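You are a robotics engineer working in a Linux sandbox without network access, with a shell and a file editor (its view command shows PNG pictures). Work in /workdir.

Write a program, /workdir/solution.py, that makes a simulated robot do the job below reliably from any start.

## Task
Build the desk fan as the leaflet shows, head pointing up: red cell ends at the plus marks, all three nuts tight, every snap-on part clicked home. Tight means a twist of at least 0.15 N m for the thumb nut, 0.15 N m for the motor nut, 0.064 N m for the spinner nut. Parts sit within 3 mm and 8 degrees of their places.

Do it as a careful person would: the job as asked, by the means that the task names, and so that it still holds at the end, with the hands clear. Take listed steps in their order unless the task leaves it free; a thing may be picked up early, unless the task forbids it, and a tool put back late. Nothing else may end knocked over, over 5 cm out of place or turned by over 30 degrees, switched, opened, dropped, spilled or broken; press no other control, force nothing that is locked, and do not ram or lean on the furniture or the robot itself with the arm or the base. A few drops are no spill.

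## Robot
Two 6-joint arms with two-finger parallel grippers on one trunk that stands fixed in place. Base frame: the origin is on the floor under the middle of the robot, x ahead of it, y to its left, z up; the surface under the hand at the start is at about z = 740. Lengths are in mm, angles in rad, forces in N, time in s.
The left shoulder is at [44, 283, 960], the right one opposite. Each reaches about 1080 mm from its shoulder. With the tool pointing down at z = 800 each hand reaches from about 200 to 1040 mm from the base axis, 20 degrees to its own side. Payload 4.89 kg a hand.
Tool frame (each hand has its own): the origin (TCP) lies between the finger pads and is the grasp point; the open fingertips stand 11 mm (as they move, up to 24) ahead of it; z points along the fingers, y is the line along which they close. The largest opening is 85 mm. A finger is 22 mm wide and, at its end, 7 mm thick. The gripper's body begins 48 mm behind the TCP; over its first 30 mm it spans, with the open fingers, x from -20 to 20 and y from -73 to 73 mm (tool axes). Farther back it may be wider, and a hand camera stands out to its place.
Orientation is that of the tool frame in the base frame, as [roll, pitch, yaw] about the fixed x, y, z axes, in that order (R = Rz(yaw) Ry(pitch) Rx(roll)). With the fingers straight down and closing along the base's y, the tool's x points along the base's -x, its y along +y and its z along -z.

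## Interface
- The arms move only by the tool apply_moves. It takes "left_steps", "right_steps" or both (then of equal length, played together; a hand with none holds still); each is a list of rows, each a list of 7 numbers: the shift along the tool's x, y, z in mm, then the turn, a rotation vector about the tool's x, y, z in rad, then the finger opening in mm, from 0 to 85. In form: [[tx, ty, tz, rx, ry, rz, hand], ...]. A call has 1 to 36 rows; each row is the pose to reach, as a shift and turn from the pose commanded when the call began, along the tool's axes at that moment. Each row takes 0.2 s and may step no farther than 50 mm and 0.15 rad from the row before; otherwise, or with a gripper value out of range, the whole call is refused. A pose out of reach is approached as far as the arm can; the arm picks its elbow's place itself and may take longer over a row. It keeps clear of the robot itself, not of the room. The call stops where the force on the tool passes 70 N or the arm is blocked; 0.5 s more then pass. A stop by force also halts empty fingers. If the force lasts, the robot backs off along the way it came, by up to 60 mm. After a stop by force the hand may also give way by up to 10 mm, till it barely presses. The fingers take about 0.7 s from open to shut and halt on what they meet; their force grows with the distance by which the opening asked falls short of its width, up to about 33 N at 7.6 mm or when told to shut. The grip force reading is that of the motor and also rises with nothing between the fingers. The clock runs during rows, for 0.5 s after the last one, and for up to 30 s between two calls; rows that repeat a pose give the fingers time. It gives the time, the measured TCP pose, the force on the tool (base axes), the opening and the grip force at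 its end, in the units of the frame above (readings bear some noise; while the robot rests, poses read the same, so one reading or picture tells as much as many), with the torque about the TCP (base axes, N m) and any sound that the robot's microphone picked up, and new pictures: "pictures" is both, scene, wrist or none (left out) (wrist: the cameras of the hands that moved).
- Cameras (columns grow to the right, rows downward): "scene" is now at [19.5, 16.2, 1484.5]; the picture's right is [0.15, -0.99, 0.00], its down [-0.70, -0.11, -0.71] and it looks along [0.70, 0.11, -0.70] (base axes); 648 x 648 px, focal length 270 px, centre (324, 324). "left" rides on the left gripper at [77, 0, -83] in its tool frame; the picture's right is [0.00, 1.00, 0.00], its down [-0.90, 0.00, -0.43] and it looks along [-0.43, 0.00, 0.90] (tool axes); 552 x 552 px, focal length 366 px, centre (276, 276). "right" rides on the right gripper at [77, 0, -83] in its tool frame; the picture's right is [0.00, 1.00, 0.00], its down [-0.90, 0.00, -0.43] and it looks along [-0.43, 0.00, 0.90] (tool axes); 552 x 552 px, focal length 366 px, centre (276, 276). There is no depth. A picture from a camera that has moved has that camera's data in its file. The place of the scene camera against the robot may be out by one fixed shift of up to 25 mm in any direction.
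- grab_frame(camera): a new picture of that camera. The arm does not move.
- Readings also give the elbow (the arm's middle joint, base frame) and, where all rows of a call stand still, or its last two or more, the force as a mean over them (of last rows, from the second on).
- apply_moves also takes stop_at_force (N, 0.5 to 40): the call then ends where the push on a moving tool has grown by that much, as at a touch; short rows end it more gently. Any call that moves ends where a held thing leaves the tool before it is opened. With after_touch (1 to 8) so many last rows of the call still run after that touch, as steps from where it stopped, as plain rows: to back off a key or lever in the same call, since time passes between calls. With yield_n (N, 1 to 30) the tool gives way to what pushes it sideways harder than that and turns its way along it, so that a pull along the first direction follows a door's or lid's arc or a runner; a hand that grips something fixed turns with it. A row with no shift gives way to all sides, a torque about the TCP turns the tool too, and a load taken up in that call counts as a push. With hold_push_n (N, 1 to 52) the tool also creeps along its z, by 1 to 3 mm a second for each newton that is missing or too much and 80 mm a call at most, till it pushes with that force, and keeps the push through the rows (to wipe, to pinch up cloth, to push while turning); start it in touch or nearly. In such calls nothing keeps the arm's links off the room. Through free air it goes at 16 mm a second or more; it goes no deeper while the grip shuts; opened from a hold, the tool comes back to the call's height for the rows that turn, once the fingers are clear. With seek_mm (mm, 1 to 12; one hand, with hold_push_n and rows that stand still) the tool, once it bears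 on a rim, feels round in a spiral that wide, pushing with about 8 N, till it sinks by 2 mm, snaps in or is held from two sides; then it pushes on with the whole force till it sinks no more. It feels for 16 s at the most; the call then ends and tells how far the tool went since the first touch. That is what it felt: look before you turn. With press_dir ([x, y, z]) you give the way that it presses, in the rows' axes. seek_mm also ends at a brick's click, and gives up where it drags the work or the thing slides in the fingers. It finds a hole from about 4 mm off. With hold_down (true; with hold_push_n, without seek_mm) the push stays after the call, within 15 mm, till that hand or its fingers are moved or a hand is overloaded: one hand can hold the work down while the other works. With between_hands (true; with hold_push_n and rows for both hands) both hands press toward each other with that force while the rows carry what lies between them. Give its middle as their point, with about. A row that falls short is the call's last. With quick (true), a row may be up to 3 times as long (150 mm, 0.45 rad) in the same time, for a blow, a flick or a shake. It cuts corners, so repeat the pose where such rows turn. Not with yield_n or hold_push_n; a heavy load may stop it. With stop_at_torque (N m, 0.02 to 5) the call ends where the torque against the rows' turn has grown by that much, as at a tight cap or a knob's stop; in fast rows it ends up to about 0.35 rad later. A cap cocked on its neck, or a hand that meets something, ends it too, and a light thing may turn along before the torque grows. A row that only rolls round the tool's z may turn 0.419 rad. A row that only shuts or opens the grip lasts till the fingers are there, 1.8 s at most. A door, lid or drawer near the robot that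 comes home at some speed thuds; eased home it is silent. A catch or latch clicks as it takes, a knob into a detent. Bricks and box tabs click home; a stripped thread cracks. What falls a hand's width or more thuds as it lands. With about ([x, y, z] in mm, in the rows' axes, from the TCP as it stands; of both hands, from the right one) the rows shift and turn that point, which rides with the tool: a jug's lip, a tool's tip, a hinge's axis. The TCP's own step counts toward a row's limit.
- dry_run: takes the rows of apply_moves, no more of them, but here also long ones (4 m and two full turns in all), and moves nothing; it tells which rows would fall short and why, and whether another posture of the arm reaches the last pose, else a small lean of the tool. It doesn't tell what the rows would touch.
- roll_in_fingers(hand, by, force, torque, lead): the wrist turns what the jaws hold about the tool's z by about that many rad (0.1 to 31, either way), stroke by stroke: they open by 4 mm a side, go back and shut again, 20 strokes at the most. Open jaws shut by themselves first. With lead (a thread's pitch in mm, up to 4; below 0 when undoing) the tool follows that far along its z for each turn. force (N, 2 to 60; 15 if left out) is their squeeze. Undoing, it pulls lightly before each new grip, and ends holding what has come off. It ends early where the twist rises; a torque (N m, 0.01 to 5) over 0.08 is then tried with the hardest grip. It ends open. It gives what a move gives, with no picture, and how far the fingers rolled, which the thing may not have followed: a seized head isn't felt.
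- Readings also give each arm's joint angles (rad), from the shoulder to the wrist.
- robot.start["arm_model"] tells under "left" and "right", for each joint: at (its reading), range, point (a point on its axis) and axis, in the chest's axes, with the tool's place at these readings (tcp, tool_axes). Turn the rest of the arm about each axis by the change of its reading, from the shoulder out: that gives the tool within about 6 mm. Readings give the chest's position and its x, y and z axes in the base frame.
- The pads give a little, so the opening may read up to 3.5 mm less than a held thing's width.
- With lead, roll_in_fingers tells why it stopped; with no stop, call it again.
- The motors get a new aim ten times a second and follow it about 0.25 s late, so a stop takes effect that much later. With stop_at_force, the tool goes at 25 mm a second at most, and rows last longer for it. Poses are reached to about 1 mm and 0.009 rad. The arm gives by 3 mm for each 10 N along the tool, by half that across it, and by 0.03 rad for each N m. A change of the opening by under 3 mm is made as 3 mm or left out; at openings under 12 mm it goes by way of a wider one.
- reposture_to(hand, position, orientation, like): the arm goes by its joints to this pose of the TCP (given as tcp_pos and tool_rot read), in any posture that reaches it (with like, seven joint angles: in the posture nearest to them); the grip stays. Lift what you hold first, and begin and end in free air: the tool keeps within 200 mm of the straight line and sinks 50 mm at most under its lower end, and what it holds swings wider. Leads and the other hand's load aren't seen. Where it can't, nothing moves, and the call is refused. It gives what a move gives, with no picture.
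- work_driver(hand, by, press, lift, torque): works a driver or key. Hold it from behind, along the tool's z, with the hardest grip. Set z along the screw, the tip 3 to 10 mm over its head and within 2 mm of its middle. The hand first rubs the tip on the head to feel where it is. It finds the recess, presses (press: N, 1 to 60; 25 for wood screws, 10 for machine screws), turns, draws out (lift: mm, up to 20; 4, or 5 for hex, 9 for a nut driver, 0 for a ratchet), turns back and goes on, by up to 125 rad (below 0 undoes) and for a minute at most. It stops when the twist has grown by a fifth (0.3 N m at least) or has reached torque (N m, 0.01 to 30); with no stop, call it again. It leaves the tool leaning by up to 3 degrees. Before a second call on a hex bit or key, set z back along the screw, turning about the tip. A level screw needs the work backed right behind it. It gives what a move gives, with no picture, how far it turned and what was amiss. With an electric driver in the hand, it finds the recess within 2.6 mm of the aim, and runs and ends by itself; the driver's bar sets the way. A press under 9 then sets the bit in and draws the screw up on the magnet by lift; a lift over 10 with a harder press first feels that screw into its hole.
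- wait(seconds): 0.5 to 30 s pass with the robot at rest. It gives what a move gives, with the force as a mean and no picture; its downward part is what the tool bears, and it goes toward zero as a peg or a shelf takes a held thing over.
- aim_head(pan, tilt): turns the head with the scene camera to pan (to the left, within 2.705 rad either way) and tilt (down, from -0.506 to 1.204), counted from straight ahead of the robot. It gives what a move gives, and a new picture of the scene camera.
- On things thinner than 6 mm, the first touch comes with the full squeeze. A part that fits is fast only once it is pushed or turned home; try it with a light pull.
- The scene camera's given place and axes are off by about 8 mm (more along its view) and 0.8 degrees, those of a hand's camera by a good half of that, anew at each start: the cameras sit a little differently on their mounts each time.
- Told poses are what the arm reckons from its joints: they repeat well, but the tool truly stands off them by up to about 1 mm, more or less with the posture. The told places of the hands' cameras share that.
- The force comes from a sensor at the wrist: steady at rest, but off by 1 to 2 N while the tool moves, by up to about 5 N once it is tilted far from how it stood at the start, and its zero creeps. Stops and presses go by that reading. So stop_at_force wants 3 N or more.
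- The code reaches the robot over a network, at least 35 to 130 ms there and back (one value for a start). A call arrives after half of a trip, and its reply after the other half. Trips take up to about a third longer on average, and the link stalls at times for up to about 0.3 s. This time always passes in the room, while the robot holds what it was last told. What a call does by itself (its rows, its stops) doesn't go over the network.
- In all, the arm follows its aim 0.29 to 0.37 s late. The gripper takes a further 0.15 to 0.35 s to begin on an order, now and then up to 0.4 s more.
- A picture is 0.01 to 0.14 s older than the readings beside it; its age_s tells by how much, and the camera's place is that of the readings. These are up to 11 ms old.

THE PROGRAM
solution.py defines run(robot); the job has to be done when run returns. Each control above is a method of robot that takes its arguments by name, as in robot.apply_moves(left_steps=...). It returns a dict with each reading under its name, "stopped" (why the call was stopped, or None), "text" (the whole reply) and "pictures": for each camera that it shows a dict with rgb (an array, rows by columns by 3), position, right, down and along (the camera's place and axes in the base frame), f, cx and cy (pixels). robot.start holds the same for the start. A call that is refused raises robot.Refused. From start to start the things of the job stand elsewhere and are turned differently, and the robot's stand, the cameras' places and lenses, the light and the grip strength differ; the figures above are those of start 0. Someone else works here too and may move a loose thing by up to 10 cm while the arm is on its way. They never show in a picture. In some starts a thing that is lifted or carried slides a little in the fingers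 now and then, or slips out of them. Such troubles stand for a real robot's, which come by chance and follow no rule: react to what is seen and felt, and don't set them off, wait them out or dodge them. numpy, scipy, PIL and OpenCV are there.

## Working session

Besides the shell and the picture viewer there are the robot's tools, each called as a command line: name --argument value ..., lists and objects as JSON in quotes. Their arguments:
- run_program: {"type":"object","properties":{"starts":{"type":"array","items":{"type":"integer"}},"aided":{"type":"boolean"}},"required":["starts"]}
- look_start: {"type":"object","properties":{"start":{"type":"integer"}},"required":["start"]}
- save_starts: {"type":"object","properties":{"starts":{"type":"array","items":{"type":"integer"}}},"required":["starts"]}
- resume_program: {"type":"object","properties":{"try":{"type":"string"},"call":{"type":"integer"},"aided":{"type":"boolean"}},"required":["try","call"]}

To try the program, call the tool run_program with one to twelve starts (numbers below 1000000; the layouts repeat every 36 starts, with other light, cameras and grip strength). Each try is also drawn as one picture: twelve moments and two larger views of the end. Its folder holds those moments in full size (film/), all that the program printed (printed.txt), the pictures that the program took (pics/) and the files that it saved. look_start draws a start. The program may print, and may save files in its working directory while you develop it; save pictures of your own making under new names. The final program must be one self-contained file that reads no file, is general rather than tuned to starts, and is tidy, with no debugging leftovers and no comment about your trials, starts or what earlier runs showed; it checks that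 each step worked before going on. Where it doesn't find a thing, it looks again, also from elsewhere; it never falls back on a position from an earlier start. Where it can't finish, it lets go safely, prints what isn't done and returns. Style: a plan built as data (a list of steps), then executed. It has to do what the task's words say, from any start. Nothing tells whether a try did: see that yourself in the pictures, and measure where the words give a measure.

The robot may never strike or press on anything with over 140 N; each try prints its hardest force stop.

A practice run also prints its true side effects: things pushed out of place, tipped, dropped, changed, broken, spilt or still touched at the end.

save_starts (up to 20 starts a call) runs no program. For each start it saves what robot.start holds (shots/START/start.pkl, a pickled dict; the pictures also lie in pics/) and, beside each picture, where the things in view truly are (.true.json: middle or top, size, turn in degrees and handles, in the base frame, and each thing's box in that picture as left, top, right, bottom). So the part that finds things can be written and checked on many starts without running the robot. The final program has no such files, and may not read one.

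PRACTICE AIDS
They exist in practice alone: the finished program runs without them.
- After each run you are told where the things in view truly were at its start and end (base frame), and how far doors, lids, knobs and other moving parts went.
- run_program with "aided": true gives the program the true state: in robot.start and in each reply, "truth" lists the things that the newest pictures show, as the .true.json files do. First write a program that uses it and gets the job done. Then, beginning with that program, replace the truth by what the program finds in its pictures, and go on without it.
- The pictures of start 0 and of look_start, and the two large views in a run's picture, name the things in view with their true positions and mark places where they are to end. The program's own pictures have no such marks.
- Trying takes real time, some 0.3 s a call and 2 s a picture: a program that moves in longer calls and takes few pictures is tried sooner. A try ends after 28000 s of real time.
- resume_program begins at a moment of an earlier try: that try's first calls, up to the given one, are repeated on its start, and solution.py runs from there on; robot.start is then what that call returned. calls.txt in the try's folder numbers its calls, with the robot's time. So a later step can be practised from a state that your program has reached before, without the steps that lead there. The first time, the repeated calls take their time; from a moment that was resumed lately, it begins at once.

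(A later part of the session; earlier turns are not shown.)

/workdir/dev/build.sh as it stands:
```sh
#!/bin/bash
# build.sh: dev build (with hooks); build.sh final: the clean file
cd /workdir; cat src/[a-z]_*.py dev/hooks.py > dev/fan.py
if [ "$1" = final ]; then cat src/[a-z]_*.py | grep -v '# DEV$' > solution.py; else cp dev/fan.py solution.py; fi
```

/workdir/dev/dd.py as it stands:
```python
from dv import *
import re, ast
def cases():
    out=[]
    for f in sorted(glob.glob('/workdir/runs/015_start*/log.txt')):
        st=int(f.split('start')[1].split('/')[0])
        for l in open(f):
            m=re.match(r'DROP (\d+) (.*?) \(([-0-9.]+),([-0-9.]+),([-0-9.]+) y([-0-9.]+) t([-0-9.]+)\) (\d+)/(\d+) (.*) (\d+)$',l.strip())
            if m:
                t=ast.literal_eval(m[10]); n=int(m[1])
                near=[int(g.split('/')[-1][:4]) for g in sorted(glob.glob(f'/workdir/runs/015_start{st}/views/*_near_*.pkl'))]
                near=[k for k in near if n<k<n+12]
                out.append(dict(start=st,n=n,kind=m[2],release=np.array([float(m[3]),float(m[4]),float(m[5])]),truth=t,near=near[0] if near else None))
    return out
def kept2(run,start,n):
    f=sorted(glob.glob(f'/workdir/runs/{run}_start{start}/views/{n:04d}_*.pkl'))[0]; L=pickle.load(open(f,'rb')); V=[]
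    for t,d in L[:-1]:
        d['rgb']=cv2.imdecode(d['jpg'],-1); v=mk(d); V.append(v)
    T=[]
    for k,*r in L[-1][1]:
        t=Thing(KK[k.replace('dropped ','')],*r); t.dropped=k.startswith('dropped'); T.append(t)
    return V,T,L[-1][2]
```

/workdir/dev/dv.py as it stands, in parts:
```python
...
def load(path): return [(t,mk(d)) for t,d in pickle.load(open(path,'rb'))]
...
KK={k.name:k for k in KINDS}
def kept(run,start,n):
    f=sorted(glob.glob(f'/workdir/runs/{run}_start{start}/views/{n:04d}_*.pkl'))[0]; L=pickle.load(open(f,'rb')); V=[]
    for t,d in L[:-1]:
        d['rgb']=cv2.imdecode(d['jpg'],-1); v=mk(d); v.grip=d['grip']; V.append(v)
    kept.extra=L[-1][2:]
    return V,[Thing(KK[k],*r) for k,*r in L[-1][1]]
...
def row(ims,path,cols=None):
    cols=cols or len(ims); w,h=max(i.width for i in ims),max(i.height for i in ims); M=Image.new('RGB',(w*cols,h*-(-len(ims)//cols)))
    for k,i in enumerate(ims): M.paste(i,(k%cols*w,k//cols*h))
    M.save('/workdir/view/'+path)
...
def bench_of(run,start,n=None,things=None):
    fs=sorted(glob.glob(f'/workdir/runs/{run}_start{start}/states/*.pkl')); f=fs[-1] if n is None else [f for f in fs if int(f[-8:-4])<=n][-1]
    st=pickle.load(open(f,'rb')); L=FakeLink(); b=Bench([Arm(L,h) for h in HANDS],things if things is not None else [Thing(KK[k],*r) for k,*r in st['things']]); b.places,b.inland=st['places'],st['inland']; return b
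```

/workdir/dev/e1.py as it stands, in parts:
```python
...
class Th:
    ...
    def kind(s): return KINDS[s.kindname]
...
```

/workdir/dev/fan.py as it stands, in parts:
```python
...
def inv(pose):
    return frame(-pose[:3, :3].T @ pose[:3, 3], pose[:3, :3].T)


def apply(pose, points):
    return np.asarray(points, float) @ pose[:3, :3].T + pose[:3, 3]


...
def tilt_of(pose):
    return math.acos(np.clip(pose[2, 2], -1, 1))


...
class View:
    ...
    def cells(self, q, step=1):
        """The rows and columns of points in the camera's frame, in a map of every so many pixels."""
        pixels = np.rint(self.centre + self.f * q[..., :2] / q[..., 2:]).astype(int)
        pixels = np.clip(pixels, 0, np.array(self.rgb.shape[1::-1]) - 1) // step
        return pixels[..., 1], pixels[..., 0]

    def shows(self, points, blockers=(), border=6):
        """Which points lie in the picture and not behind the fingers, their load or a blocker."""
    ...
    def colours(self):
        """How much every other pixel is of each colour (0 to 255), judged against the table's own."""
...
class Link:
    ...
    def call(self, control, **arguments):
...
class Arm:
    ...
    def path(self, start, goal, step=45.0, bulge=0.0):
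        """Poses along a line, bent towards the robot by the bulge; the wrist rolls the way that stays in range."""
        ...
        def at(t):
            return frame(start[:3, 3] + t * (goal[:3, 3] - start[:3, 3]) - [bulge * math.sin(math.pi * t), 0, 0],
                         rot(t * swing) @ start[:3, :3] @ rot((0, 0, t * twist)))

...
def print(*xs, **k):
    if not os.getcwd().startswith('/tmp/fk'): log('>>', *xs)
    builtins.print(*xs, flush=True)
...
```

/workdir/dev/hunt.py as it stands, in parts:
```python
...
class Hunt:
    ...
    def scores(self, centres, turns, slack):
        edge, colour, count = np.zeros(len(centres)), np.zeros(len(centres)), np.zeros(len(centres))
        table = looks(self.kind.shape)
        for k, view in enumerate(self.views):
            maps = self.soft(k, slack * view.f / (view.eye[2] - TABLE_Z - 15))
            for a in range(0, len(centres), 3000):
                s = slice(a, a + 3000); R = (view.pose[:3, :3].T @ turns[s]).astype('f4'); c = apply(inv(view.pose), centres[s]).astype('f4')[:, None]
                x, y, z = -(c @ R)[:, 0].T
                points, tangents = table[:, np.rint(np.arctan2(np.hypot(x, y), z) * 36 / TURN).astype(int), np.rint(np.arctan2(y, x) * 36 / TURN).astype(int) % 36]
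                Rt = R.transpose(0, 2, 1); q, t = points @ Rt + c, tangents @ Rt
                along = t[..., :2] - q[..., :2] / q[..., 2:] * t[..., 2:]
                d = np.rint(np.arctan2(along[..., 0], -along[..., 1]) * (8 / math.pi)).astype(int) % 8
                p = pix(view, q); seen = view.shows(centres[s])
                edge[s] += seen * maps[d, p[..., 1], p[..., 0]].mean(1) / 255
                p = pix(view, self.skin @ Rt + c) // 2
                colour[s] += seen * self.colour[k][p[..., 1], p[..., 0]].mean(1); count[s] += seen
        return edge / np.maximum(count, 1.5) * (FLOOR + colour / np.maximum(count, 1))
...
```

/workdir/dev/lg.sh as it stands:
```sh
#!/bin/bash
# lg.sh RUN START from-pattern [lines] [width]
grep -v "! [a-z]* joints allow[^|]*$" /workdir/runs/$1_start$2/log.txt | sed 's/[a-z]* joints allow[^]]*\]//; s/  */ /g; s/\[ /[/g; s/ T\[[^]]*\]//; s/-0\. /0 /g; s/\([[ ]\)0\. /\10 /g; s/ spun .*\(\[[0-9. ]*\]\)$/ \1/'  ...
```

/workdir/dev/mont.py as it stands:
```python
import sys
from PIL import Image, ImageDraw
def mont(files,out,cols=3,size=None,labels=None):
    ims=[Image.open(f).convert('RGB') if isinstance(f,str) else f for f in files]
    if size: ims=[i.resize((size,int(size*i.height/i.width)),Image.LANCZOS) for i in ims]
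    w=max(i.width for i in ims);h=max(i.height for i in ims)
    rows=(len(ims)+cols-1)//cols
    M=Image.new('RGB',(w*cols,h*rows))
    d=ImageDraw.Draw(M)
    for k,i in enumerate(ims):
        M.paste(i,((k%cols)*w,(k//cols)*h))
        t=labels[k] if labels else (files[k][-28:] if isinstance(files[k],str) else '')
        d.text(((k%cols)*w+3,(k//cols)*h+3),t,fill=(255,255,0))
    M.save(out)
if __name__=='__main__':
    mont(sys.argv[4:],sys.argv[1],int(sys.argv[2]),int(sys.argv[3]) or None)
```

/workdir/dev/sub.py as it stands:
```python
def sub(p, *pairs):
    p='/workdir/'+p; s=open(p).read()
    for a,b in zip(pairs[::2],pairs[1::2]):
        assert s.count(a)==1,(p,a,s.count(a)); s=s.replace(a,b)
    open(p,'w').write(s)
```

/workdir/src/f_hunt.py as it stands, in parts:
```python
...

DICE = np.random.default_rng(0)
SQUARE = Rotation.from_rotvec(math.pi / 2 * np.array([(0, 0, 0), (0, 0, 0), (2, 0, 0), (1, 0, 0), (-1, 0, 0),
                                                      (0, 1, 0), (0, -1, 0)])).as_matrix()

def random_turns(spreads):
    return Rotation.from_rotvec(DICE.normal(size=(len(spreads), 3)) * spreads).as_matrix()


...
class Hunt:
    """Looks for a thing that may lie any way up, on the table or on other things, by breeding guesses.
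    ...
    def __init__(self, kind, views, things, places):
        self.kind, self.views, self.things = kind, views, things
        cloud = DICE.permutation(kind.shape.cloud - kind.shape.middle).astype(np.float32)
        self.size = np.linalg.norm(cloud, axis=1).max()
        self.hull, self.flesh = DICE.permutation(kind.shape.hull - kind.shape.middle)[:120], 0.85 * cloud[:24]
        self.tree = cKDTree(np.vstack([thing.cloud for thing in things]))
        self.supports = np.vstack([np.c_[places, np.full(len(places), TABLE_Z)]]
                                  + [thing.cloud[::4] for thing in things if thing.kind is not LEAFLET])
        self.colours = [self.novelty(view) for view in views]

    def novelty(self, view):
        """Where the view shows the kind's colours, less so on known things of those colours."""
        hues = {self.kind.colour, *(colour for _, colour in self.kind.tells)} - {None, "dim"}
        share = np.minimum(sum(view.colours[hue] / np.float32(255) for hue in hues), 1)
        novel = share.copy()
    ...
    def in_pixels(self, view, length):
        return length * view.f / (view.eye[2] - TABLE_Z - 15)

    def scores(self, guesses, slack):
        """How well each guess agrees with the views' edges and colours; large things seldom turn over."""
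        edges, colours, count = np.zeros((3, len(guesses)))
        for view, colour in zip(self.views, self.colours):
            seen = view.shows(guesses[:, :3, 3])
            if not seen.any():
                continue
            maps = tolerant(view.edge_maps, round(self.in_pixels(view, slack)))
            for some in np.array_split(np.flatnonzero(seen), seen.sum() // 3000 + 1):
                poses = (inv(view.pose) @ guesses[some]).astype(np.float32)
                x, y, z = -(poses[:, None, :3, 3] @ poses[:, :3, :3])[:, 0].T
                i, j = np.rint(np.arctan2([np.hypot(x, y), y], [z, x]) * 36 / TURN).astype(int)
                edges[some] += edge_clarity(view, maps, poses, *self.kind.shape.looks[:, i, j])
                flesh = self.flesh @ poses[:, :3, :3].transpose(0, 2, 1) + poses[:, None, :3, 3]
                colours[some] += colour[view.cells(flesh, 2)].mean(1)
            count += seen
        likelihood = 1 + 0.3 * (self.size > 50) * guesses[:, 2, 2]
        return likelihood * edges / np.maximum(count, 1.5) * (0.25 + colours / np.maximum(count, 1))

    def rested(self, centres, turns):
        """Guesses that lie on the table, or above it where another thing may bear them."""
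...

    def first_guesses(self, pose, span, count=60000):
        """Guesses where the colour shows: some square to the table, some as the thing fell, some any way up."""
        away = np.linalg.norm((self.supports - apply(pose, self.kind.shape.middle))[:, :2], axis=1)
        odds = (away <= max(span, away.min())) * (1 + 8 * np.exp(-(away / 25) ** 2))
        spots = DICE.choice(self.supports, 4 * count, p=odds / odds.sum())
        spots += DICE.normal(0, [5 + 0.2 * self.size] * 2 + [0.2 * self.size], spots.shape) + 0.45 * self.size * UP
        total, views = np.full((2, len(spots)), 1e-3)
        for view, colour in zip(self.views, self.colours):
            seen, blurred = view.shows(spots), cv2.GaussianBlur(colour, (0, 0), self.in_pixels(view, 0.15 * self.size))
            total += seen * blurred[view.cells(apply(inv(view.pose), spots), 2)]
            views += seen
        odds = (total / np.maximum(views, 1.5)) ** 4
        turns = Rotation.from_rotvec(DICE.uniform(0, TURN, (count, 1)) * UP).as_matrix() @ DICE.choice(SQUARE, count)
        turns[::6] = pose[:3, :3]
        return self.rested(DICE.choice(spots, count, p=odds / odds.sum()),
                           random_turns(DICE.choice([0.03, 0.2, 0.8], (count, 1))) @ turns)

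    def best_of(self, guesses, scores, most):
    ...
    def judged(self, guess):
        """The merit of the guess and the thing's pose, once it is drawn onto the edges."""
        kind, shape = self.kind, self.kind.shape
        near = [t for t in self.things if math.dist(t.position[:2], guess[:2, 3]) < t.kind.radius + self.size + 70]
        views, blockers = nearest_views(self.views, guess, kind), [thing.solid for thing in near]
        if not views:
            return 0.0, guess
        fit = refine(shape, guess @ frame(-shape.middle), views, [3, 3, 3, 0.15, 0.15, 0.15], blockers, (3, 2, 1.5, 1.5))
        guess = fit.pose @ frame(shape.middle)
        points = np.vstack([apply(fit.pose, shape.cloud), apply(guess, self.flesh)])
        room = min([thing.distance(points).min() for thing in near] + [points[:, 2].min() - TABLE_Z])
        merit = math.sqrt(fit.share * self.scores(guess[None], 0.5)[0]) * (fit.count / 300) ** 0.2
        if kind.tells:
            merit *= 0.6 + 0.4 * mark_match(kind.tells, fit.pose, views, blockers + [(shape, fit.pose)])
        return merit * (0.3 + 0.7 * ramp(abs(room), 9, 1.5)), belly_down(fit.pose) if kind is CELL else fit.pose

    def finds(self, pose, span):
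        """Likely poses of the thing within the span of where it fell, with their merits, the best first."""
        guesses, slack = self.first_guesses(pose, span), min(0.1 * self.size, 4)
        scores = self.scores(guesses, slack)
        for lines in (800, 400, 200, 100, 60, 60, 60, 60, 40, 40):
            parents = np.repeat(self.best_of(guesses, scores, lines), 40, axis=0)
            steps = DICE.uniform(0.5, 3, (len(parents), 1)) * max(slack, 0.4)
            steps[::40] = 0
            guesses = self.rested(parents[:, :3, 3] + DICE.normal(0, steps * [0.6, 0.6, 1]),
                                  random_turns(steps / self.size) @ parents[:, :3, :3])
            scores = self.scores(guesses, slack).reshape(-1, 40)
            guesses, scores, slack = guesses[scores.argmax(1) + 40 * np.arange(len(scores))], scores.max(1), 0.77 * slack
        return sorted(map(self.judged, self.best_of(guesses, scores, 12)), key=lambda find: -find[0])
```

```bash
cd /workdir && echo "### 9"; dev/lg.sh 016 9 "^DROP.*motor guard" 22 190; echo "### 6"; dev/lg.sh 016 6 "^DROP.*pivot cap" 36 190; echo "### 8"; dev/lg.sh 016 8 "^DROP.*cell" 22 190; echo "### 7"; dev/lg.sh 016 7 "^DROP.*board" 44 190
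```

```text
### 9
DROP 467 motor guard (711.6,138.1,874.0 y89.7 t0.0) 16/18
>> motor guard: the motor guard was dropped for practice.
 [474] finds 0.47(529.2,149.4,846.7 y-81.3 t121.4) 0.44(521.7,113.6,834.3 y-57.7 t121.4) 0.22(521.3,140.2,833.6 y42.4 t121.4) 0.04(532.8,66.8,824.1 y-25.4 t113.9)
 [480] made out motor guard(461.9,225.8,807.0 y97.1 t79.8) 0.36 True TRUE[-234.4 13.3 -783.2] z29 t180
 [486] made out motor guard(453.9,157.0,825.4 y-148.4 t80.1) 0.36 True TRUE[-226.5 82. -801.4] z29 t180
 [517] missing ['motor guard']
 [517] finds 0.68(447.0,292.0,821.5 y47.1 t76.6) 0.49(450.7,519.1,813.9 y68.9 t76.4) 0.35(450.8,554.2,812.3 y84.7 t77.0) 0.21(438.0,492.0,826.7 y131.3 t83.0)
 [524] made out motor guard(451.3,330.5,818.8 y64.8 t78.2) 0.42 True TRUE[-223.7 -91.4 -795.7] z29 t180
 [530] made out motor guard(449.3,549.9,800.9 y77.7 t70.4) 0.49 True TRUE[-220.6 -310.9 -781.6] z29 t180
 [561] missing ['motor guard']
 [561] finds 0.58(446.5,-112.0,806.1 y-98.9 t74.2) 0.51(446.6,207.0,811.6 y68.2 t75.0) 0.50(444.0,-110.9,815.0 y-49.7 t74.2) 0.49(442.5,-175.6,820.9 y-171.8 t74.2)
 [567] made out motor guard(461.0,-52.4,814.4 y-99.6 t82.7) 0.35 True TRUE[-233.8 291.3 -789. ] z29 t180
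 [574] made out motor guard(449.3,185.4,816.8 y-89.1 t77.0) 0.41 True TRUE[-221.5 53.7 -794.4] z29 t180
 [581] made out motor guard(460.4,-67.0,817.1 y-85.6 t82.6) 0.32 True TRUE[-233.1 305.9 -791.8] z29 t180
 [589] fan base(711.7,138.1,740.6 y-90.3 t0.0) [0.11 -0.08 -0.15] r[0 0 0.] s0.70/1560 [1.4 1.4]
 [589] take left motor guard(449.3,185.4,816.8 y-89.1 t77.0) cost 5.2 taking 3.9 lean 27 w 39.6
 [593] missing ['motor guard']
>> Trouble: the motor guard is no longer where it was.
== motor guard @594 t=1356 cpu=223 mem=489 06:56
 [625] missing ['motor guard']
 [625] finds 0.76(447.1,219.5,821.2 y130.5 t76.5) 0.71(450.8,212.7,805.6 y74.8 t76.5) 0.69(447.5,-20.2,817.4 y-88.7 t76.4) 0.60(449.5,317.8,811.8 y-83.7 t76.5)
 [632] made out motor guard(454.2,202.4,805.4 y98.0 t78.0) 0.39 True TRUE[-226.5 36.6 -782.4] z29 t180
### 6
DROP 453 pivot cap (807.1,110.2,899.4 y85.5 t0.0) 9/15
>> first pivot cap: the pivot cap was dropped for practice.
 [460] finds 0.20(779.3,95.6,803.8 y-160.7 t92.2) 0.20(744.1,150.1,806.3 y-131.8 t85.9) 0.18(748.7,61.3,763.0 y170.1 t160.3) 0.18(770.1,93.8,801.4 y173.5 t92.8)
 [466] made out pivot cap(742.8,126.3,843.9 y34.4 t95.2) 0.41 True TRUE[0.1 -0.5 -0.2] z843 t95
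 [472] made out pivot cap(739.9,148.2,763.5 y172.1 t64.4) 0.09 True TRUE[9.5 -22.5 76.1] z843 t95
>> Trouble: no hand can pick up the pivot cap.
 [480] finds 0.36(743.4,126.2,843.3 y31.4 t93.5) 0.26(760.4,125.5,830.1 y-37.0 t54.8) 0.26(777.2,130.3,829.5 y-27.1 t78.6) 0.25(814.1,88.4,877.4 y134.6 t138.9)
 [486] made out pivot cap(743.2,126.0,843.2 y31.9 t93.5) 0.37 True TRUE[-0.2 -0.1 0.3] z843 t95
 [492] made out pivot cap(775.3,129.9,838.8 y-12.1 t79.8) 0.25 True TRUE[-36.1 -10. 2.7] z843 t95
 [523] missing []
== first pivot cap @524 t=1172 cpu=161 mem=448 06:50
 [531] fan base(771.7,130.1,740.4 y-97.3 t0.0) [-0.2 -0.11 -0.08] r[0 0. 0.1] s0.83/1142 [1.74 1.75]
 [531] take left pivot cap(979.4,364.8,741.3 y71.4 t0.1) cost 6.6 taking 3.6 lean 10 w 41.2
 [540] gripped 41.30 off [-0.82 0 0.1 ] open 2.77 F[-0.5 -0.8 -0.3]
 [541] grip pivot cap [0.09 -0.21 0.09] r[0 0.2 -0.3] s0.89/49 TRUE[0.3 0.2 -0.7] t0/0 y-1
 [545] load pivot cap [-0.15 0.1 -0.12] r[0 0.3 0 ] s0.77/47 | wide [-0.15 0.1 -0.12] r[0 0.3 0 ] s0.77/47 TRUE[0.5 -0.2 -1. ] t0/0 y0
 [545] seat base(771.5,130.0,740.4 y-97.3 t0.0) [0.01 0.27 0.13] r[0 0 0.] s0.72/221
 [547] touch [0.06 -0.23 1.26] F[-0.9 -0.9 1.1]
 [555] fan base(771.5,130.3,740.5 y-97.2 t0.0) [0.04 -0.23 -0.09] r[0 0 -0.] s0.82/1030 [1.66 1.67]
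 [555] check pivot cap (-0.1,-0.3,0.9 y-0.1 t0.7) 0.96 169 0.96 TRUE[-0.4 0 0.9] z866 t0
== second pivot cap @555 t=1234 cpu=165 mem=448 06:51
>> second pivot cap: no hand can take the pivot cap.
>> Trouble: no hand can pick up the pivot cap.
 [564] finds 0.35(802.7,-342.3,787.0 y-119.2 t156.2) 0.32(814.5,-325.6,764.6 y76.9 t14.7) 0.32(813.3,-331.9,765.6 y72.3 t11.9) 0.31(809.7,-321.7,768.0 y-89.0 t126.6)
 [570] made out pivot cap(799.2,-346.9,780.2 y157.2 t76.0) 0.29 True TRUE[-43.2 385.9 83.9] z866 t0
 [576] made out pivot cap(803.3,-311.3,787.5 y152.2 t124.7) 0.30 True TRUE[-40.8 349.9 83. ] z866 t0
 [582] made out pivot cap(802.7,-318.5,776.6 y149.2 t101.0) 0.31 True TRUE[-35.7 368.5 90.9] z866 t0
 [614] missing []
== second pivot cap @615 t=1367 cpu=205 mem=461 06:55
>> second pivot cap: no hand can take the pivot cap.
 [623] fan base(771.5,130.1,740.4 y-97.3 t0.0) [0.09 -0.12 -0.17] r[0 0 -0.] s0.86/1209 [1.75 1.75]
 [623] take left pivot cap(875.1,138.3,740.0 y-6.2 t0.0) cost 13.8 taking 12.5 lean 54 w 15.5
 [627] missing ['pivot cap']
>> Trouble: the pivot cap is no longer where it was.
== second pivot cap @628 t=1398 cpu=213 mem=461 06:56
 [659] missing []
### 8
DROP 98 cell (740.2,87.6,832.4 y7.5 t0.0) 13/17
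>> first cell: the cell was dropped for practice.
 [105] finds 0.59(716.4,160.5,750.8 y4.2 t7.2) 0.35(714.4,158.9,759.2 y7.4 t26.9) 0.31(716.3,160.5,750.8 y-175.8 t7.2) 0.31(725.9,153.7,779.3 y26.3 t64.6)
 [111] made out cell(716.0,161.3,751.1 y3.6 t7.3) 0.52 True TRUE[-0.2 -0.4 -1.1] z759 t8
 [118] fan base(735.4,124.3,741.6 y-82.5 t0.0) [-0.03 -0.22 -0.07] r[0 0 0.1] s0.70/1671 [1.45 1.46]
 [118] take left cell(716.0,161.3,751.1 y3.6 t7.3) cost 12.8 taking 11.5 lean 18 w 18.2
 [127] gripped 18.00 off [0.35 0 -0.22] open 7.87 F[-0.9 0.9 1.8]
 [128] grip cell [-0.2 0.17 -0.27] r[0 0 -0.5] s0.63/47 TRUE[0.4 -1. 0.7] t8/7 y-1
 [130] ! stopped in row 5 (left hand): the held thing left the tool; the commanded pose is now the measured one
>> Trouble: the cell slipped out of the fingers.
 [138] finds 0.57(751.4,171.3,754.4 y-18.2 t0.3) 0.30(751.2,171.3,754.4 y161.9 t1.3) 0.25(759.9,170.4,772.8 y-21.2 t51.3) 0.21(742.0,174.5,767.0 y160.7 t32.5)
 [144] made out cell(751.1,171.5,754.9 y-18.4 t0.8) 0.58 True TRUE[-1. -0.5 -1.9] z762 t36
>> Trouble: no hand can pick up the cell.
 [152] finds 0.55(751.1,171.4,754.4 y-18.4 t0.4) 0.29(750.8,171.5,754.3 y161.5 t0.7) 0.22(760.4,167.7,772.0 y-16.3 t61.5) 0.21(765.3,165.5,775.6 y-43.0 t58.7)
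 [158] made out cell(750.9,171.4,754.6 y-18.2 t0.2) 0.58 True TRUE[-0.9 -0.4 -1.6] z762 t36
>> Trouble: no hand can pick up the cell.
 [166] finds 0.58(751.2,171.4,754.0 y-18.4 t0.3) 0.31(751.2,171.4,753.9 y161.5 t0.7) 0.25(751.4,170.4,763.5 y-15.0 t47.7) 0.18(761.3,167.1,771.5 y-12.6 t71.7)
 [172] made out cell(751.1,171.5,754.6 y-18.4 t1.1) 0.61 True TRUE[-0.9 -0.5 -1.6] z762 t36
>> Trouble: no hand can pick up the cell.
 [180] finds 0.59(751.0,171.5,755.0 y-18.7 t0.7) 0.30(751.1,171.4,754.6 y161.4 t0.5) 0.23(756.3,172.7,772.4 y-18.4 t48.1) 0.19(752.4,170.7,768.5 y-19.6 t46.1)
 [186] made out cell(751.1,171.5,754.7 y-18.3 t0.3) 0.60 True TRUE[-1.1 -0.5 -1.7] z762 t36
== first cell @187 t=406 cpu=105 mem=438 06:29
### 7
DROP 150 speed board (624.3,124.6,832.4 y-95.1 t0.0) 24/25
>> speed board: the speed board was dropped for practice.
 [157] finds 0.32(624.9,122.0,750.9 y-94.9 t17.1) 0.32(627.1,124.9,749.8 y-95.4 t18.4) 0.29(625.3,124.8,752.9 y-94.3 t1.5) 0.12(654.6,159.6,770.4 y173.7 t162.5)
 [163] made out speed board(624.5,122.8,751.9 y-95.0 t9.3) 0.35 True TRUE[0 -0.3 1.8] z769 t0
 [194] missing ['speed board']
 [194] finds 0.34(626.5,123.3,751.9 y78.5 t15.8) 0.25(617.6,125.3,771.6 y87.3 t171.6) 0.24(624.5,125.4,755.6 y89.1 t2.6) 0.22(615.6,125.1,769.5 y-92.3 t151.9)
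 [200] made out speed board(625.3,125.4,753.1 y-95.0 t0.7) 0.38 True TRUE[-0.2 -0.3 0.4] z769 t0
 [232] missing ['speed board']
 [232] finds 0.28(626.1,124.9,753.1 y83.9 t9.3) 0.22(622.0,119.1,761.9 y111.4 t131.0) 0.15(649.8,88.3,771.4 y-3.2 t164.6) 0.12(655.3,161.5,771.2 y172.5 t160.4)
 [238] made out speed board(626.5,127.3,751.2 y84.8 t12.1) 0.35 True TRUE[0.2 0.5 2.7] z769 t0
 [270] missing ['speed board']
 [270] finds 0.32(626.0,125.9,751.9 y-93.3 t11.1) 0.27(624.3,124.4,753.5 y-96.2 t0.6) 0.12(654.8,159.5,771.1 y-7.2 t167.9) 0.11(648.6,88.9,765.2 y-15.1 t147.7)
 [276] made out speed board(626.7,123.6,750.0 y82.9 t16.1) 0.32 True TRUE[0.9 -2. 4.1] z769 t0
 [284] fan base(667.2,120.8,740.1 y-95.1 t0.0) [-0.05 -0.01 0.1 ] r[0 0. -0.] s0.86/1981 [1.71 1.71]
 [284] take left speed board(626.7,123.6,750.0 y82.9 t16.1) cost 5.0 taking 3.7 lean 9 w 6
 [293] gripped 14.70 off [0.28 0 -0.06] open 2.97 F[-0.7 -1.5 1.4]
>> Trouble: the fingers did not close on the speed board.
 [301] fan base(667.1,120.8,740.2 y-95.1 t0.0) [0.25 0.04 -0.04] r[0 0. -0.] s0.86/1981 [1.72 1.71]
 [301] take left speed board(626.1,122.8,748.9 y80.1 t16.4) cost 5.5 taking 4.2 lean 9 w 6
 [310] gripped 14.70 off [0.14 0 0.44] open 3.28 F[-1.1 -2.4 4.7]
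>> Trouble: the fingers did not close on the speed board.
 [318] fan base(667.4,120.8,740.2 y-95.2 t0.0) [-0.16 0.04 -0.08] r[0 0. -0.] s0.85/1980 [1.69 1.7 ]
 [318] take left speed board(626.3,123.2,747.9 y80.1 t16.9) cost 5.8 taking 4.5 lean 9 w 6
 [327] gripped 14.70 off [-0.46 0 0.12] open 2.97 F[-1.3 -1.9 1.6]
>> Trouble: the fingers did not close on the speed board.
 [335] fan base(667.2,120.8,740.1 y-95.2 t0.0) [0.38 0.14 -0.11] r[0 0 -0.2] s0.84/1980 [1.67 1.67]
 [335] take left speed board(626.8,123.3,748.9 y82.9 t17.6) cost 5.3 taking 4.0 lean 9 w 6
 [344] gripped 14.70 off [-0.01 0 0.52] open 3.11 F[-0.2 -0.9 4.8]
>> Trouble: the fingers did not close on the speed board.
 [352] fan base(667.6,121.0,740.0 y-95.4 t0.0) [-0.05 -0.01 0.05] r[0 0. 0.] s0.84/1977 [1.68 1.68]
 [352] take left speed board(626.6,123.4,748.1 y80.1 t17.3) cost 5.7 taking 4.4 lean 9 w 6
 [361] gripped 14.70 off [0.24 0 -0.01] open 3.17 F[-0.7 -1.3 4.5]
>> Trouble: the fingers did not close on the speed board.
 [369] fan base(667.5,121.0,740.0 y-95.4 t0.0) [0.08 0 -0.05] r[0 0. -0.] s0.86/1977 [1.71 1.71]
 [369] take left speed board(626.2,123.3,748.2 y79.4 t17.0) cost 5.7 taking 4.4 lean 9 w 6
 [378] gripped 14.70 off [-0.28 0 0.02] open 3.06 F[-0.6 -1.8 1.1]
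>> Trouble: the fingers did not close on the speed board.
 [386] fan base(667.6,121.0,740.0 y-95.4 t0.0) [0.02 0.1 -0.02] r[0 0. -0.] s0.84/1977 [1.67 1.67]
 [386] take left speed board(626.3,123.3,748.7 y79.7 t17.2) cost 5.6 taking 4.3 lean 9 w 6
 [395] gripped 5.90 off [-0.26 0 0.34] open 2.85 F[-2.3 -0.7 5.3]
 [396] grip speed board [0.62 -0.03 0.19] r[-0.1 -0.1 0.5] s0.51/39 TRUE[-2.8 0.3 -1. ] t2/18 y3
 [400] load speed board [-0.27 -0.22 -0.68] r[0 0 0.] s0.59/28 | wide [-0.35 -0.23 1.08] r[-0.3 0 2.1] s0.59/27 TRUE[-2.5 0.6 -0.9] t17/0 y0
 [403] set down speed board(809.9,249.6,746.1 y124.4 t0.4)
 [409] made out speed board(811.8,249.3,740.1 y-58.2 t0.2) 0.58 False TRUE[0.2 -0.2 -0.6] z755 t0
```

```bash
cd /workdir/dev && cat > /tmp/v1.py <<'EOF'
import sys; sys.path.insert(0,'/workdir/dev')
from dv import *
V,T=kept('016',5,1016); ims=[Image.fromarray(v.rgb) for v in V]
V,T=kept('016',5,1095); c=np.array([800,140,750.])
ims+=[Image.fromarray(v.rgb) for v in sorted(V,key=lambda v:np.linalg.norm(v.eye-c))[:3]]
row(ims,'a.png',3)
EOF
python /tmp/v1.py; ls ../runs/016_start5/film; grep -h "guard rivet" ../runs/016_start5/*.txt | cut -c1-100 | head -3; python - <<'EOF'
import pickle,glob
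seen=set()
for f in sorted(glob.glob('/workdir/runs/016_start5/views/1*.pkl')):
    L=pickle.load(open(f,'rb'))
    for t in L[-1][2] or []:
        if t['name']=='guard rivet': seen.add(tuple(t['centre']))
print(seen)
EOF
```

```text
00_0s.png
01_80s.png
02_185s.png
03_295s.png
04_471s.png
05_907s.png
06_1123s.png
07_1541s.png
08_1897s.png
09_2337s.png
10_3189s.png
11_3513s.png
set()
```

View /workdir/view/a.png

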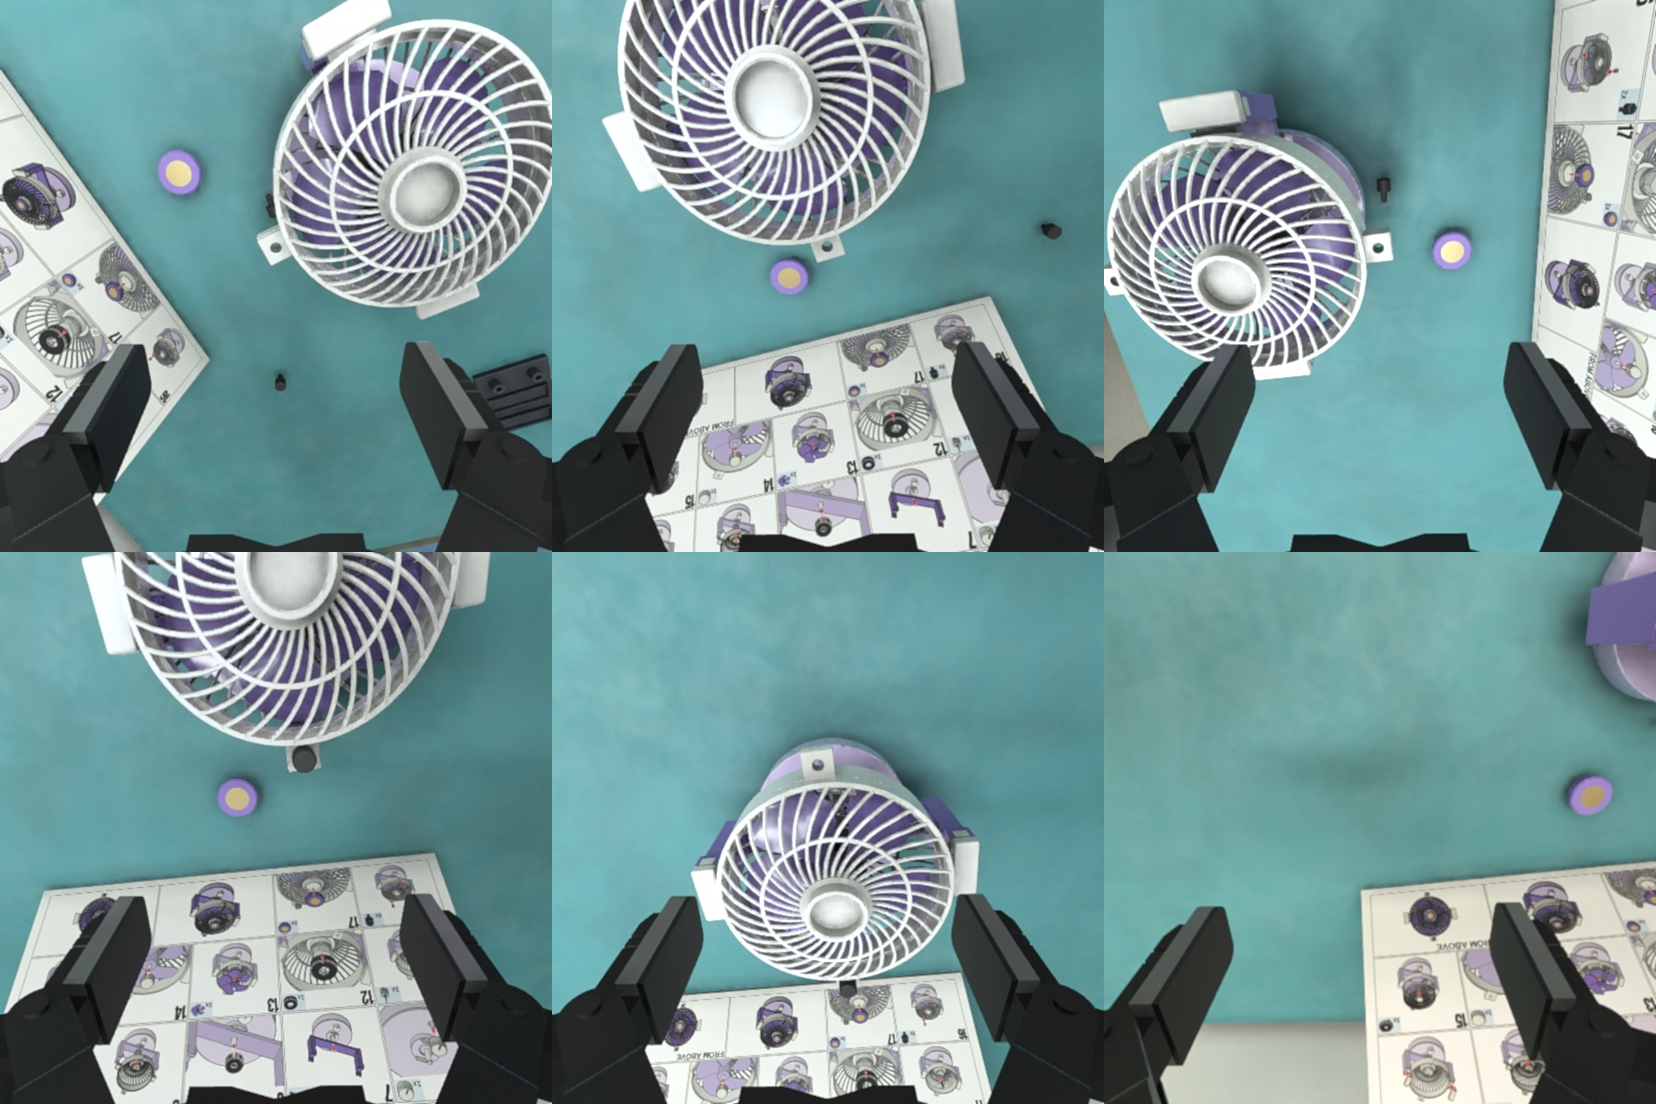

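```bash
cd /workdir
sed -n '/^class View/,/^def visible_edges/p' src/c_fit.py | grep -v '^$' | cut -c1-135; grep -n "^def \|^class " src/c_fit.py src/f_find.py | cut -c1-150; sed -n '/^def nearest_views/,/^def /p;/^def mark_match/,/^def /p' src/f_find.py | grep -v '^$'
```

```text
class View:
    """One picture of a hand's camera, with the places of the camera and the tool."""
    def __init__(self, picture, tool, opening, correction, held=None):
        self.rgb, self.f = np.asarray(picture["rgb"], np.uint8), float(picture["f"])
        self.centre = np.array([picture["cx"], picture["cy"]], float) - 0.5
        axes = np.array([picture["right"], picture["down"], picture["along"]], float).T
        self.told = frame(picture["position"], Rotation.from_matrix(axes).as_matrix())
        self.tool, self.opening, self.correction = tool, opening, correction
        self.riders = [(finger_shape(opening), np.eye(4))] + ([held] if held else [])
        self.cache = {}
    @property
    def pose(self):
        return self.told @ self.correction
    @property
    def eye(self):
        return self.pose[:3, 3]
    def from_tool(self, riders=1):
        """The same picture, placed in the tool frame."""
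        view = copy.copy(self)
        view.told, view.tool, view.riders = inv(self.tool) @ self.told, np.eye(4), self.riders[:riders]
        return view
    def project(self, points):
        q = apply(inv(self.pose), points)
        return self.centre + self.f * q[..., :2] / np.maximum(q[..., 2:], 1.0)
    def cells(self, q, step=1):
        """The rows and columns of points in the camera's frame, in a map of every so many pixels."""
        pixels = np.rint(self.centre + self.f * q[..., :2] / q[..., 2:]).astype(int)
        pixels = np.clip(pixels, 0, np.array(self.rgb.shape[1::-1]) - 1) // step
        return pixels[..., 1], pixels[..., 0]
    def shows(self, points, blockers=(), border=6):
        """Which points lie in the picture and not behind the fingers, their load or a blocker."""
        pixels = self.project(points)
        seen = (pixels > border).all(1) & (pixels < np.array(self.rgb.shape[1::-1]) - 1 - border).all(1)
        for shape, pose, grow in [(s, self.tool @ p, 1.2) for s, p in self.riders] + [(*b, -0.2) for b in blockers]:
            back = inv(pose)
            seen[seen] = ~shape.hides(apply(back, points[seen]), apply(back, self.eye), grow)
        return seen
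    def cached(self, name, make):
        if name not in self.cache:
            self.cache[name] = make()
        return self.cache[name]
    @property
    def smooth(self):
        """The picture with its dark tones lifted and its grain smoothed, in hundredths of a grey level."""
        def make():
            lifted = (25500 * ((np.arange(256) + 12) / 267) ** 0.75).astype(np.uint16)
            return cv2.GaussianBlur(lifted[self.rgb], (0, 0), 0.7)
        return self.cached("smooth", make)
    @property
    def edge_maps(self):
        """For eight directions, how clear an edge across that direction lies at or beside each pixel (0 to 255)."""
        def make():
            gx, gy = (cv2.Sobel(self.smooth, cv2.CV_32F, *d, scale=1 / 800) for d in ((1, 0), (0, 1)))
            xx, xy, yy = (cv2.blur((a * b).sum(2), (3, 3)) for a, b in ((gx, gx), (gx, gy), (gy, gy)))
            maps = []
            for a in np.arange(8) * math.pi / 8:
                power = np.sqrt(np.maximum((xx - yy) * math.cos(2 * a) + 2 * xy * math.sin(2 * a), 0))
                power = power * (power ** 2 / (xx + yy + 1e-3))
                maps.append(cv2.GaussianBlur(255 * power / (power + 6), (0, 0), 0.6).astype(np.uint8))
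            return np.array(maps)
        return self.cached("edges", make)
    @property
    def colours(self):
        """How much every other pixel is of each colour (0 to 255), judged against the table's own."""
        def make():
            log = np.log(cv2.GaussianBlur(self.rgb, (0, 0), 0.9)[::2, ::2].astype(np.float32) + 8)
            u, v, light = log[..., 0] - log[..., 1], log[..., 2] - log[..., 1], log[..., 1]
            teal = (u + v < -0.25) & (u < -0.2) & (np.abs(v) < 0.2)
            table = [np.median(c[teal]) for c in (u, v, light)] if teal.mean() > 0.03 else (-0.39, -0.02, 4.9)
            u, v, light = u - table[0], v - table[1], light - table[2]
            plain, tinted = ramp(np.abs(v), 0.14, 0.08), ramp(u, 0.14, 0.28)
            violet, bright = tinted * ramp(v, 0.06, 0.12), tinted * plain * ramp(light, -0.4, -0.15)
            maps = dict(table=ramp(u, 0.22, 0.12) * ramp(np.abs(v), 0.2, 0.12), violet=violet, bright=bright,
                        lilac=np.minimum(violet + 0.7 * bright * ramp(light, 0.25, 0.4), 1),
                        dark=tinted * plain * ramp(light, -0.15, -0.4), mesh=ramp(u, 0.03, 0.18) * plain,
                        green=ramp(u, 0.4, 0.25) * ramp(v, -0.12, -0.24), red=ramp(u, 0.55, 0.8),
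                        gold=tinted * ramp(v, -0.1, -0.25), blue=ramp(u, 0.25, 0.1) * ramp(v, 0.15, 0.35),
                        dim=ramp(light, 0.0, -0.3))
            maps["laden"] = np.minimum(maps["dark"] + maps["green"] + maps["red"], 1)
            return {name: (255 * share).astype(np.uint8) for name, share in maps.items()}
        return self.cached("colours", make)
    @property
    def worth(self):
        """What every other pixel tells of the table: more where it looks down steeply, nothing behind a finger."""
        def make():
            rows, columns = self.rgb.shape[:2]
            pixels = np.stack(np.meshgrid(np.arange(4, columns, 8), np.arange(4, rows, 8)), -1)
            rays = np.c_[(pixels.reshape(-1, 2) - self.centre) / self.f, np.ones(pixels.size // 2)]
            rays = rays / np.linalg.norm(rays, axis=1, keepdims=True) @ self.pose[:3, :3].T
            worth = (self.shows(self.eye + 250 * rays) * np.maximum(-rays[:, 2], 0) ** 3).reshape(pixels.shape[:2])
            worth[-5:] = 0
            worth = ndimage.minimum_filter(worth, 3, mode="nearest").astype(np.float32)
            return cv2.resize(worth, self.colours["table"].shape[::-1])
        return self.cached("worth", make)
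def visible_edges(view, shape, pose, blockers):
src/c_fit.py:4:def ramp(value, zero, one):
src/c_fit.py:8:class View:
src/c_fit.py:116:def visible_edges(view, shape, pose, blockers):
src/c_fit.py:129:def edge_offsets(view, pixels, normals, reach):
src/c_fit.py:148:class Match:
src/c_fit.py:166:def match_edges(view, shape, pose, reach, blockers=()):
src/c_fit.py:174:class Fit:
src/c_fit.py:181:def refine(shape, pose, views, leeway, blockers=(), reaches=(4, 3, 2, 1.5, 1.5), expected=None):
src/c_fit.py:198:def share_at(shape, pose, views, blockers=()):
src/c_fit.py:202:def traced(shape, pose, view, blockers):
src/c_fit.py:211:def edge_clarity(view, maps, to_camera, points, tangents):
src/c_fit.py:220:def edge_scores(shape, poses, views, blockers=(), seen_at=None):
src/c_fit.py:235:def ladder(half, step):
src/c_fit.py:240:def pose_grid(pose, xs=(0,), ys=(0,), zs=(0,), turns=((0, 0, 0),)):
src/c_fit.py:248:def about_z(angles):
src/c_fit.py:252:def search(shape, poses, views, leeway, blockers=(), tries=3, expected=None):
src/c_fit.py:266:def camera_from_pads(view):
src/c_fit.py:275:def camera_from_turns(views, shape, poses):
src/f_find.py:5:class Chart:
src/f_find.py:76:def clashes(thing, other):
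src/f_find.py:82:def nearest_views(views, pose, kind, most=3):
src/f_find.py:89:def mark_match(marks, pose, views, blockers):
src/f_find.py:99:def colour_match(kind, pose, views, blockers):
src/f_find.py:105:def merit_of(kind, fit, views, blockers):
src/f_find.py:110:def best_turn(kind, fit, views, blockers):
src/f_find.py:124:def belly_down(pose):
src/f_find.py:129:def sloping_cell(fit, views, blockers):
src/f_find.py:138:def settle(kind, pose, views, blockers, span):
src/f_find.py:154:def choose(offers, wanted, known):
src/f_find.py:169:def pins_on(tray, views):
src/f_find.py:180:def find_things(chart, wanted, known):
def nearest_views(views, pose, kind, most=3):
    """The views that show the place best."""
    ring = apply(pose, [(x * kind.radius, y * kind.radius, 10) for x, y in ((0, 0), (1, 0), (-1, 0), (0, 1), (0, -1))])
    merits = [v.shows(ring).mean() ** 2 / np.linalg.norm(v.eye - ring[0]) ** 2 for v in views]
    return [views[k] for k in np.argsort(merits)[::-1][:most] if merits[k] > 0]
def mark_match(marks, pose, views, blockers):
def mark_match(marks, pose, views, blockers):
    """How well these coloured points agree with the views (0 to 1)."""
    points, shares = apply(pose, [point for point, _ in marks]), []
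    for view in views:
        pixels = np.rint(view.project(points) / 2).astype(int)
        shares += [view.colours[colour][y, x] / 255
                   for (x, y), (_, colour), seen in zip(pixels, marks, view.shows(points, blockers)) if seen]
    return np.mean(shares) if shares else 0.5
def colour_match(kind, pose, views, blockers):
```

```bash
cd /workdir && cp -r src /tmp/src_016 && cat > /tmp/e.py <<'EOF'
import sys; sys.path.insert(0,'/workdir/dev')
from sub import sub
sub('src/f_hunt.py',
'''        self.colours = [self.novelty(view) for view in views]

    def novelty(self, view):
        """Where the view shows the kind's colours, less so on known things of those colours."""
        hues = {self.kind.colour, *(colour for _, colour in self.kind.tells)} - {None, "dim"}
        share''','''        hues = {colour for _, colour in kind.tells}
        beacon = [point - kind.shape.middle for point, colour in kind.tells if colour in VIVID]
        self.patches = [(points, [self.novelty(view, colours) for view in views]) for points, colours in (
            (self.flesh, (hues | {kind.colour}) - {None, "dim"}), (np.float32(beacon), hues & VIVID)) if colours]
        self.depths = [self.depth(view) for view in views]

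    def depth(self, view):
        """How far off the known things are at every eighth pixel."""
        points, depth = apply(inv(view.pose), self.tree.data), np.full(np.array(view.rgb.shape[:2]) // 8 + 1, 1e4)
        points = points[points[:, 2] > 10]
        np.minimum.at(depth, view.cells(points, 8), points[:, 2])
        return ndimage.grey_opening(depth, 3)

    def in_sight(self, k, places):
        """At which of these places the thing shows in that view."""
        view, points = self.views[k], apply(inv(self.views[k].pose), places)
        return view.shows(places) & (points[:, 2] < self.depths[k][view.cells(points, 8)] + self.size + 25)

    def novelty(self, view, hues):
        """Where the view shows these colours, less so on known things of those colours."""
        share''',
'''        edges, colours, count = np.zeros((3, len(guesses)))
        for view, colour in zip(self.views, self.colours):
            seen = view.shows(guesses[:, :3, 3])
''','''        edges, count, *colours = np.zeros((4, len(guesses)))
        for k, view in enumerate(self.views):
            seen = self.in_sight(k, guesses[:, :3, 3])
''',
'''                flesh = self.flesh @ poses[:, :3, :3].transpose(0, 2, 1) + poses[:, None, :3, 3]
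                colours[some] += colour[view.cells(flesh, 2)].mean(1)
            count += seen
        likelihood = 1 + 0.3 * (self.size > 50) * guesses[:, 2, 2]
        return likelihood * edges / np.maximum(count, 1.5) * (0.25 + colours / np.maximum(count, 1))
''','''                for total, (points, shares) in zip(colours, self.patches):
                    points = points @ poses[:, :3, :3].transpose(0, 2, 1) + poses[:, None, :3, 3]
                    total[some] += shares[k][view.cells(points, 2)].mean(1)
            count += seen
        body, beacon = colours / np.maximum(count, 1)
        likelihood = 1 + 0.3 * (self.size > 50) * guesses[:, 2, 2]
        return likelihood * edges / np.maximum(count, 1.5) * (0.25 + body + beacon)
''',
'''    def first_guesses(self, pose, span, count=60000):
        """Guesses where the colour shows: some square to the table, some as the thing fell, some any way up."""''',
'''    def first_guesses(self, pose, span, points, shares):
        """Guesses with these points where their colour shows: square to the table, as the thing fell, or any way up."""
        count, spread = 60000 // len(self.patches), np.linalg.norm(points.std(0))''',
'''        for view, colour in zip(self.views, self.colours):
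            seen, blurred = view.shows(spots), cv2.GaussianBlur(colour, (0, 0), self.in_pixels(view, 0.15 * self.size))
''','''        for k, view in enumerate(self.views):
            seen, blurred = self.in_sight(k, spots), cv2.GaussianBlur(shares[k], (0, 0), self.in_pixels(view, spread / 4))
''',
'''        odds = (total / np.maximum(views, 1.5)) ** 4
''','''        odds = (total / np.maximum(views, 1.5)) ** 4 + 1e-12
''',
'''        return self.rested(DICE.choice(spots, count, p=odds / odds.sum()),
                           random_turns(DICE.choice([0.03, 0.2, 0.8], (count, 1))) @ turns)
''','''        turns = random_turns(DICE.choice([0.03, 0.2, 0.8], (count, 1))) @ turns
        return self.rested(DICE.choice(spots, count, p=odds / odds.sum()) - turns @ points.mean(0), turns)
''',
'''        if not views:
            return 0.0, guess
''','''        if not views or any(t.kind is kind and math.dist(t.centre, guess[:3, 3]) < min(self.size, 14) for t in near):
            return 0.0, guess
''',
'''        guesses, slack = self.first_guesses(pose, span), min(0.1 * self.size, 4)
''','''        guesses = np.vstack([self.first_guesses(pose, span, *patch) for patch in self.patches])
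        slack = min(0.1 * self.size, 4)
''',
'''DICE = np.random.default_rng(0)
''','''DICE = np.random.default_rng(0)
VIVID = {"gold", "red", "blue"}
''')
EOF
python /tmp/e.py && dev/build.sh && cat > dev/h3.py <<'EOF'
from dd import *
import time
C=[(1,653,'motor',(642,137,857)),(4,655,'motor',(587,145,860)),(7,823,'motor',(682,100,860)),(5,1016,'push pin',None),(6,460,'pivot cap',(747,119,843)),(6,480,'pivot cap',(747,119,843)),(7,157,'speed board',(624.5,125,769)),(7,163,'speed board',(624.5,125,769))]
for st,n,k,c in C[int(sys.argv[1])::2]:
    V,T,_=kept2('016',st,n); B=bench_of('016',st,n,things=T); K=KK[k]; lost=[t for t in T if t.kind is K and (t.lost or t.askew)][0]; t0=time.process_time()
    J=Hunt(K,V,[t for t in T if t is not lost],B.places).finds(lost.pose,220 if n!=163 else 25)
    print(st,n,k,f'{time.process_time()-t0:.0f}s',*[f'| {m:.2f} {apply(p,(0,0,K.height/2)).round()} t{math.degrees(tilt_of(p)):.0f}' for m,p in J[:3]],'TRUE',c)
EOF
cd dev; export OMP_NUM_THREADS=1; python h3.py 0 > /tmp/a0.txt 2>&1 & python h3.py 1 > /tmp/a1.txt 2>&1; wait; cat /tmp/a0.txt /tmp/a1.txt
```

```text
1 653 motor 4s | 0.69 [642. 137. 858.] t50 | 0.47 [643. 137. 856.] t57 | 0.41 [642. 137. 856.] t57 TRUE (642, 137, 857)
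7 823 motor 5s | 0.60 [682. 100. 860.] t27 | 0.28 [836.  -3. 771.] t43 | 0.28 [836.   0. 776.] t27 TRUE (682, 100, 860)
6 460 pivot cap 5s | 0.34 [1042.  103.  756.] t47 | 0.23 [749. 144. 810.] t88 | 0.16 [747. 144. 787.] t94 TRUE (747, 119, 843)
7 157 speed board 4s | 0.39 [624. 123. 765.] t14 | 0.37 [624. 124. 769.] t14 | 0.36 [627. 124. 769.] t25 TRUE (624.5, 125, 769)
4 655 motor 5s | 0.61 [587. 146. 860.] t54 | 0.43 [587. 146. 860.] t55 | 0.36 [587. 146. 860.] t54 TRUE (587, 145, 860)
5 1016 push pin 4s | 0.39 [836. 158. 751.] t171 | 0.36 [837. 157. 752.] t17 | 0.34 [900. 346. 761.] t157 TRUE None
6 480 pivot cap 5s | 0.28 [753. 121. 843.] t88 | 0.26 [832.  93. 861.] t40 | 0.26 [815.  85. 875.] t131 TRUE (747, 119, 843)
7 163 speed board 4s | 0.42 [625. 125. 769.] t0 | 0.42 [627. 124. 766.] t24 | 0.40 [621. 125. 766.] t30 TRUE (624.5, 125, 769)
```

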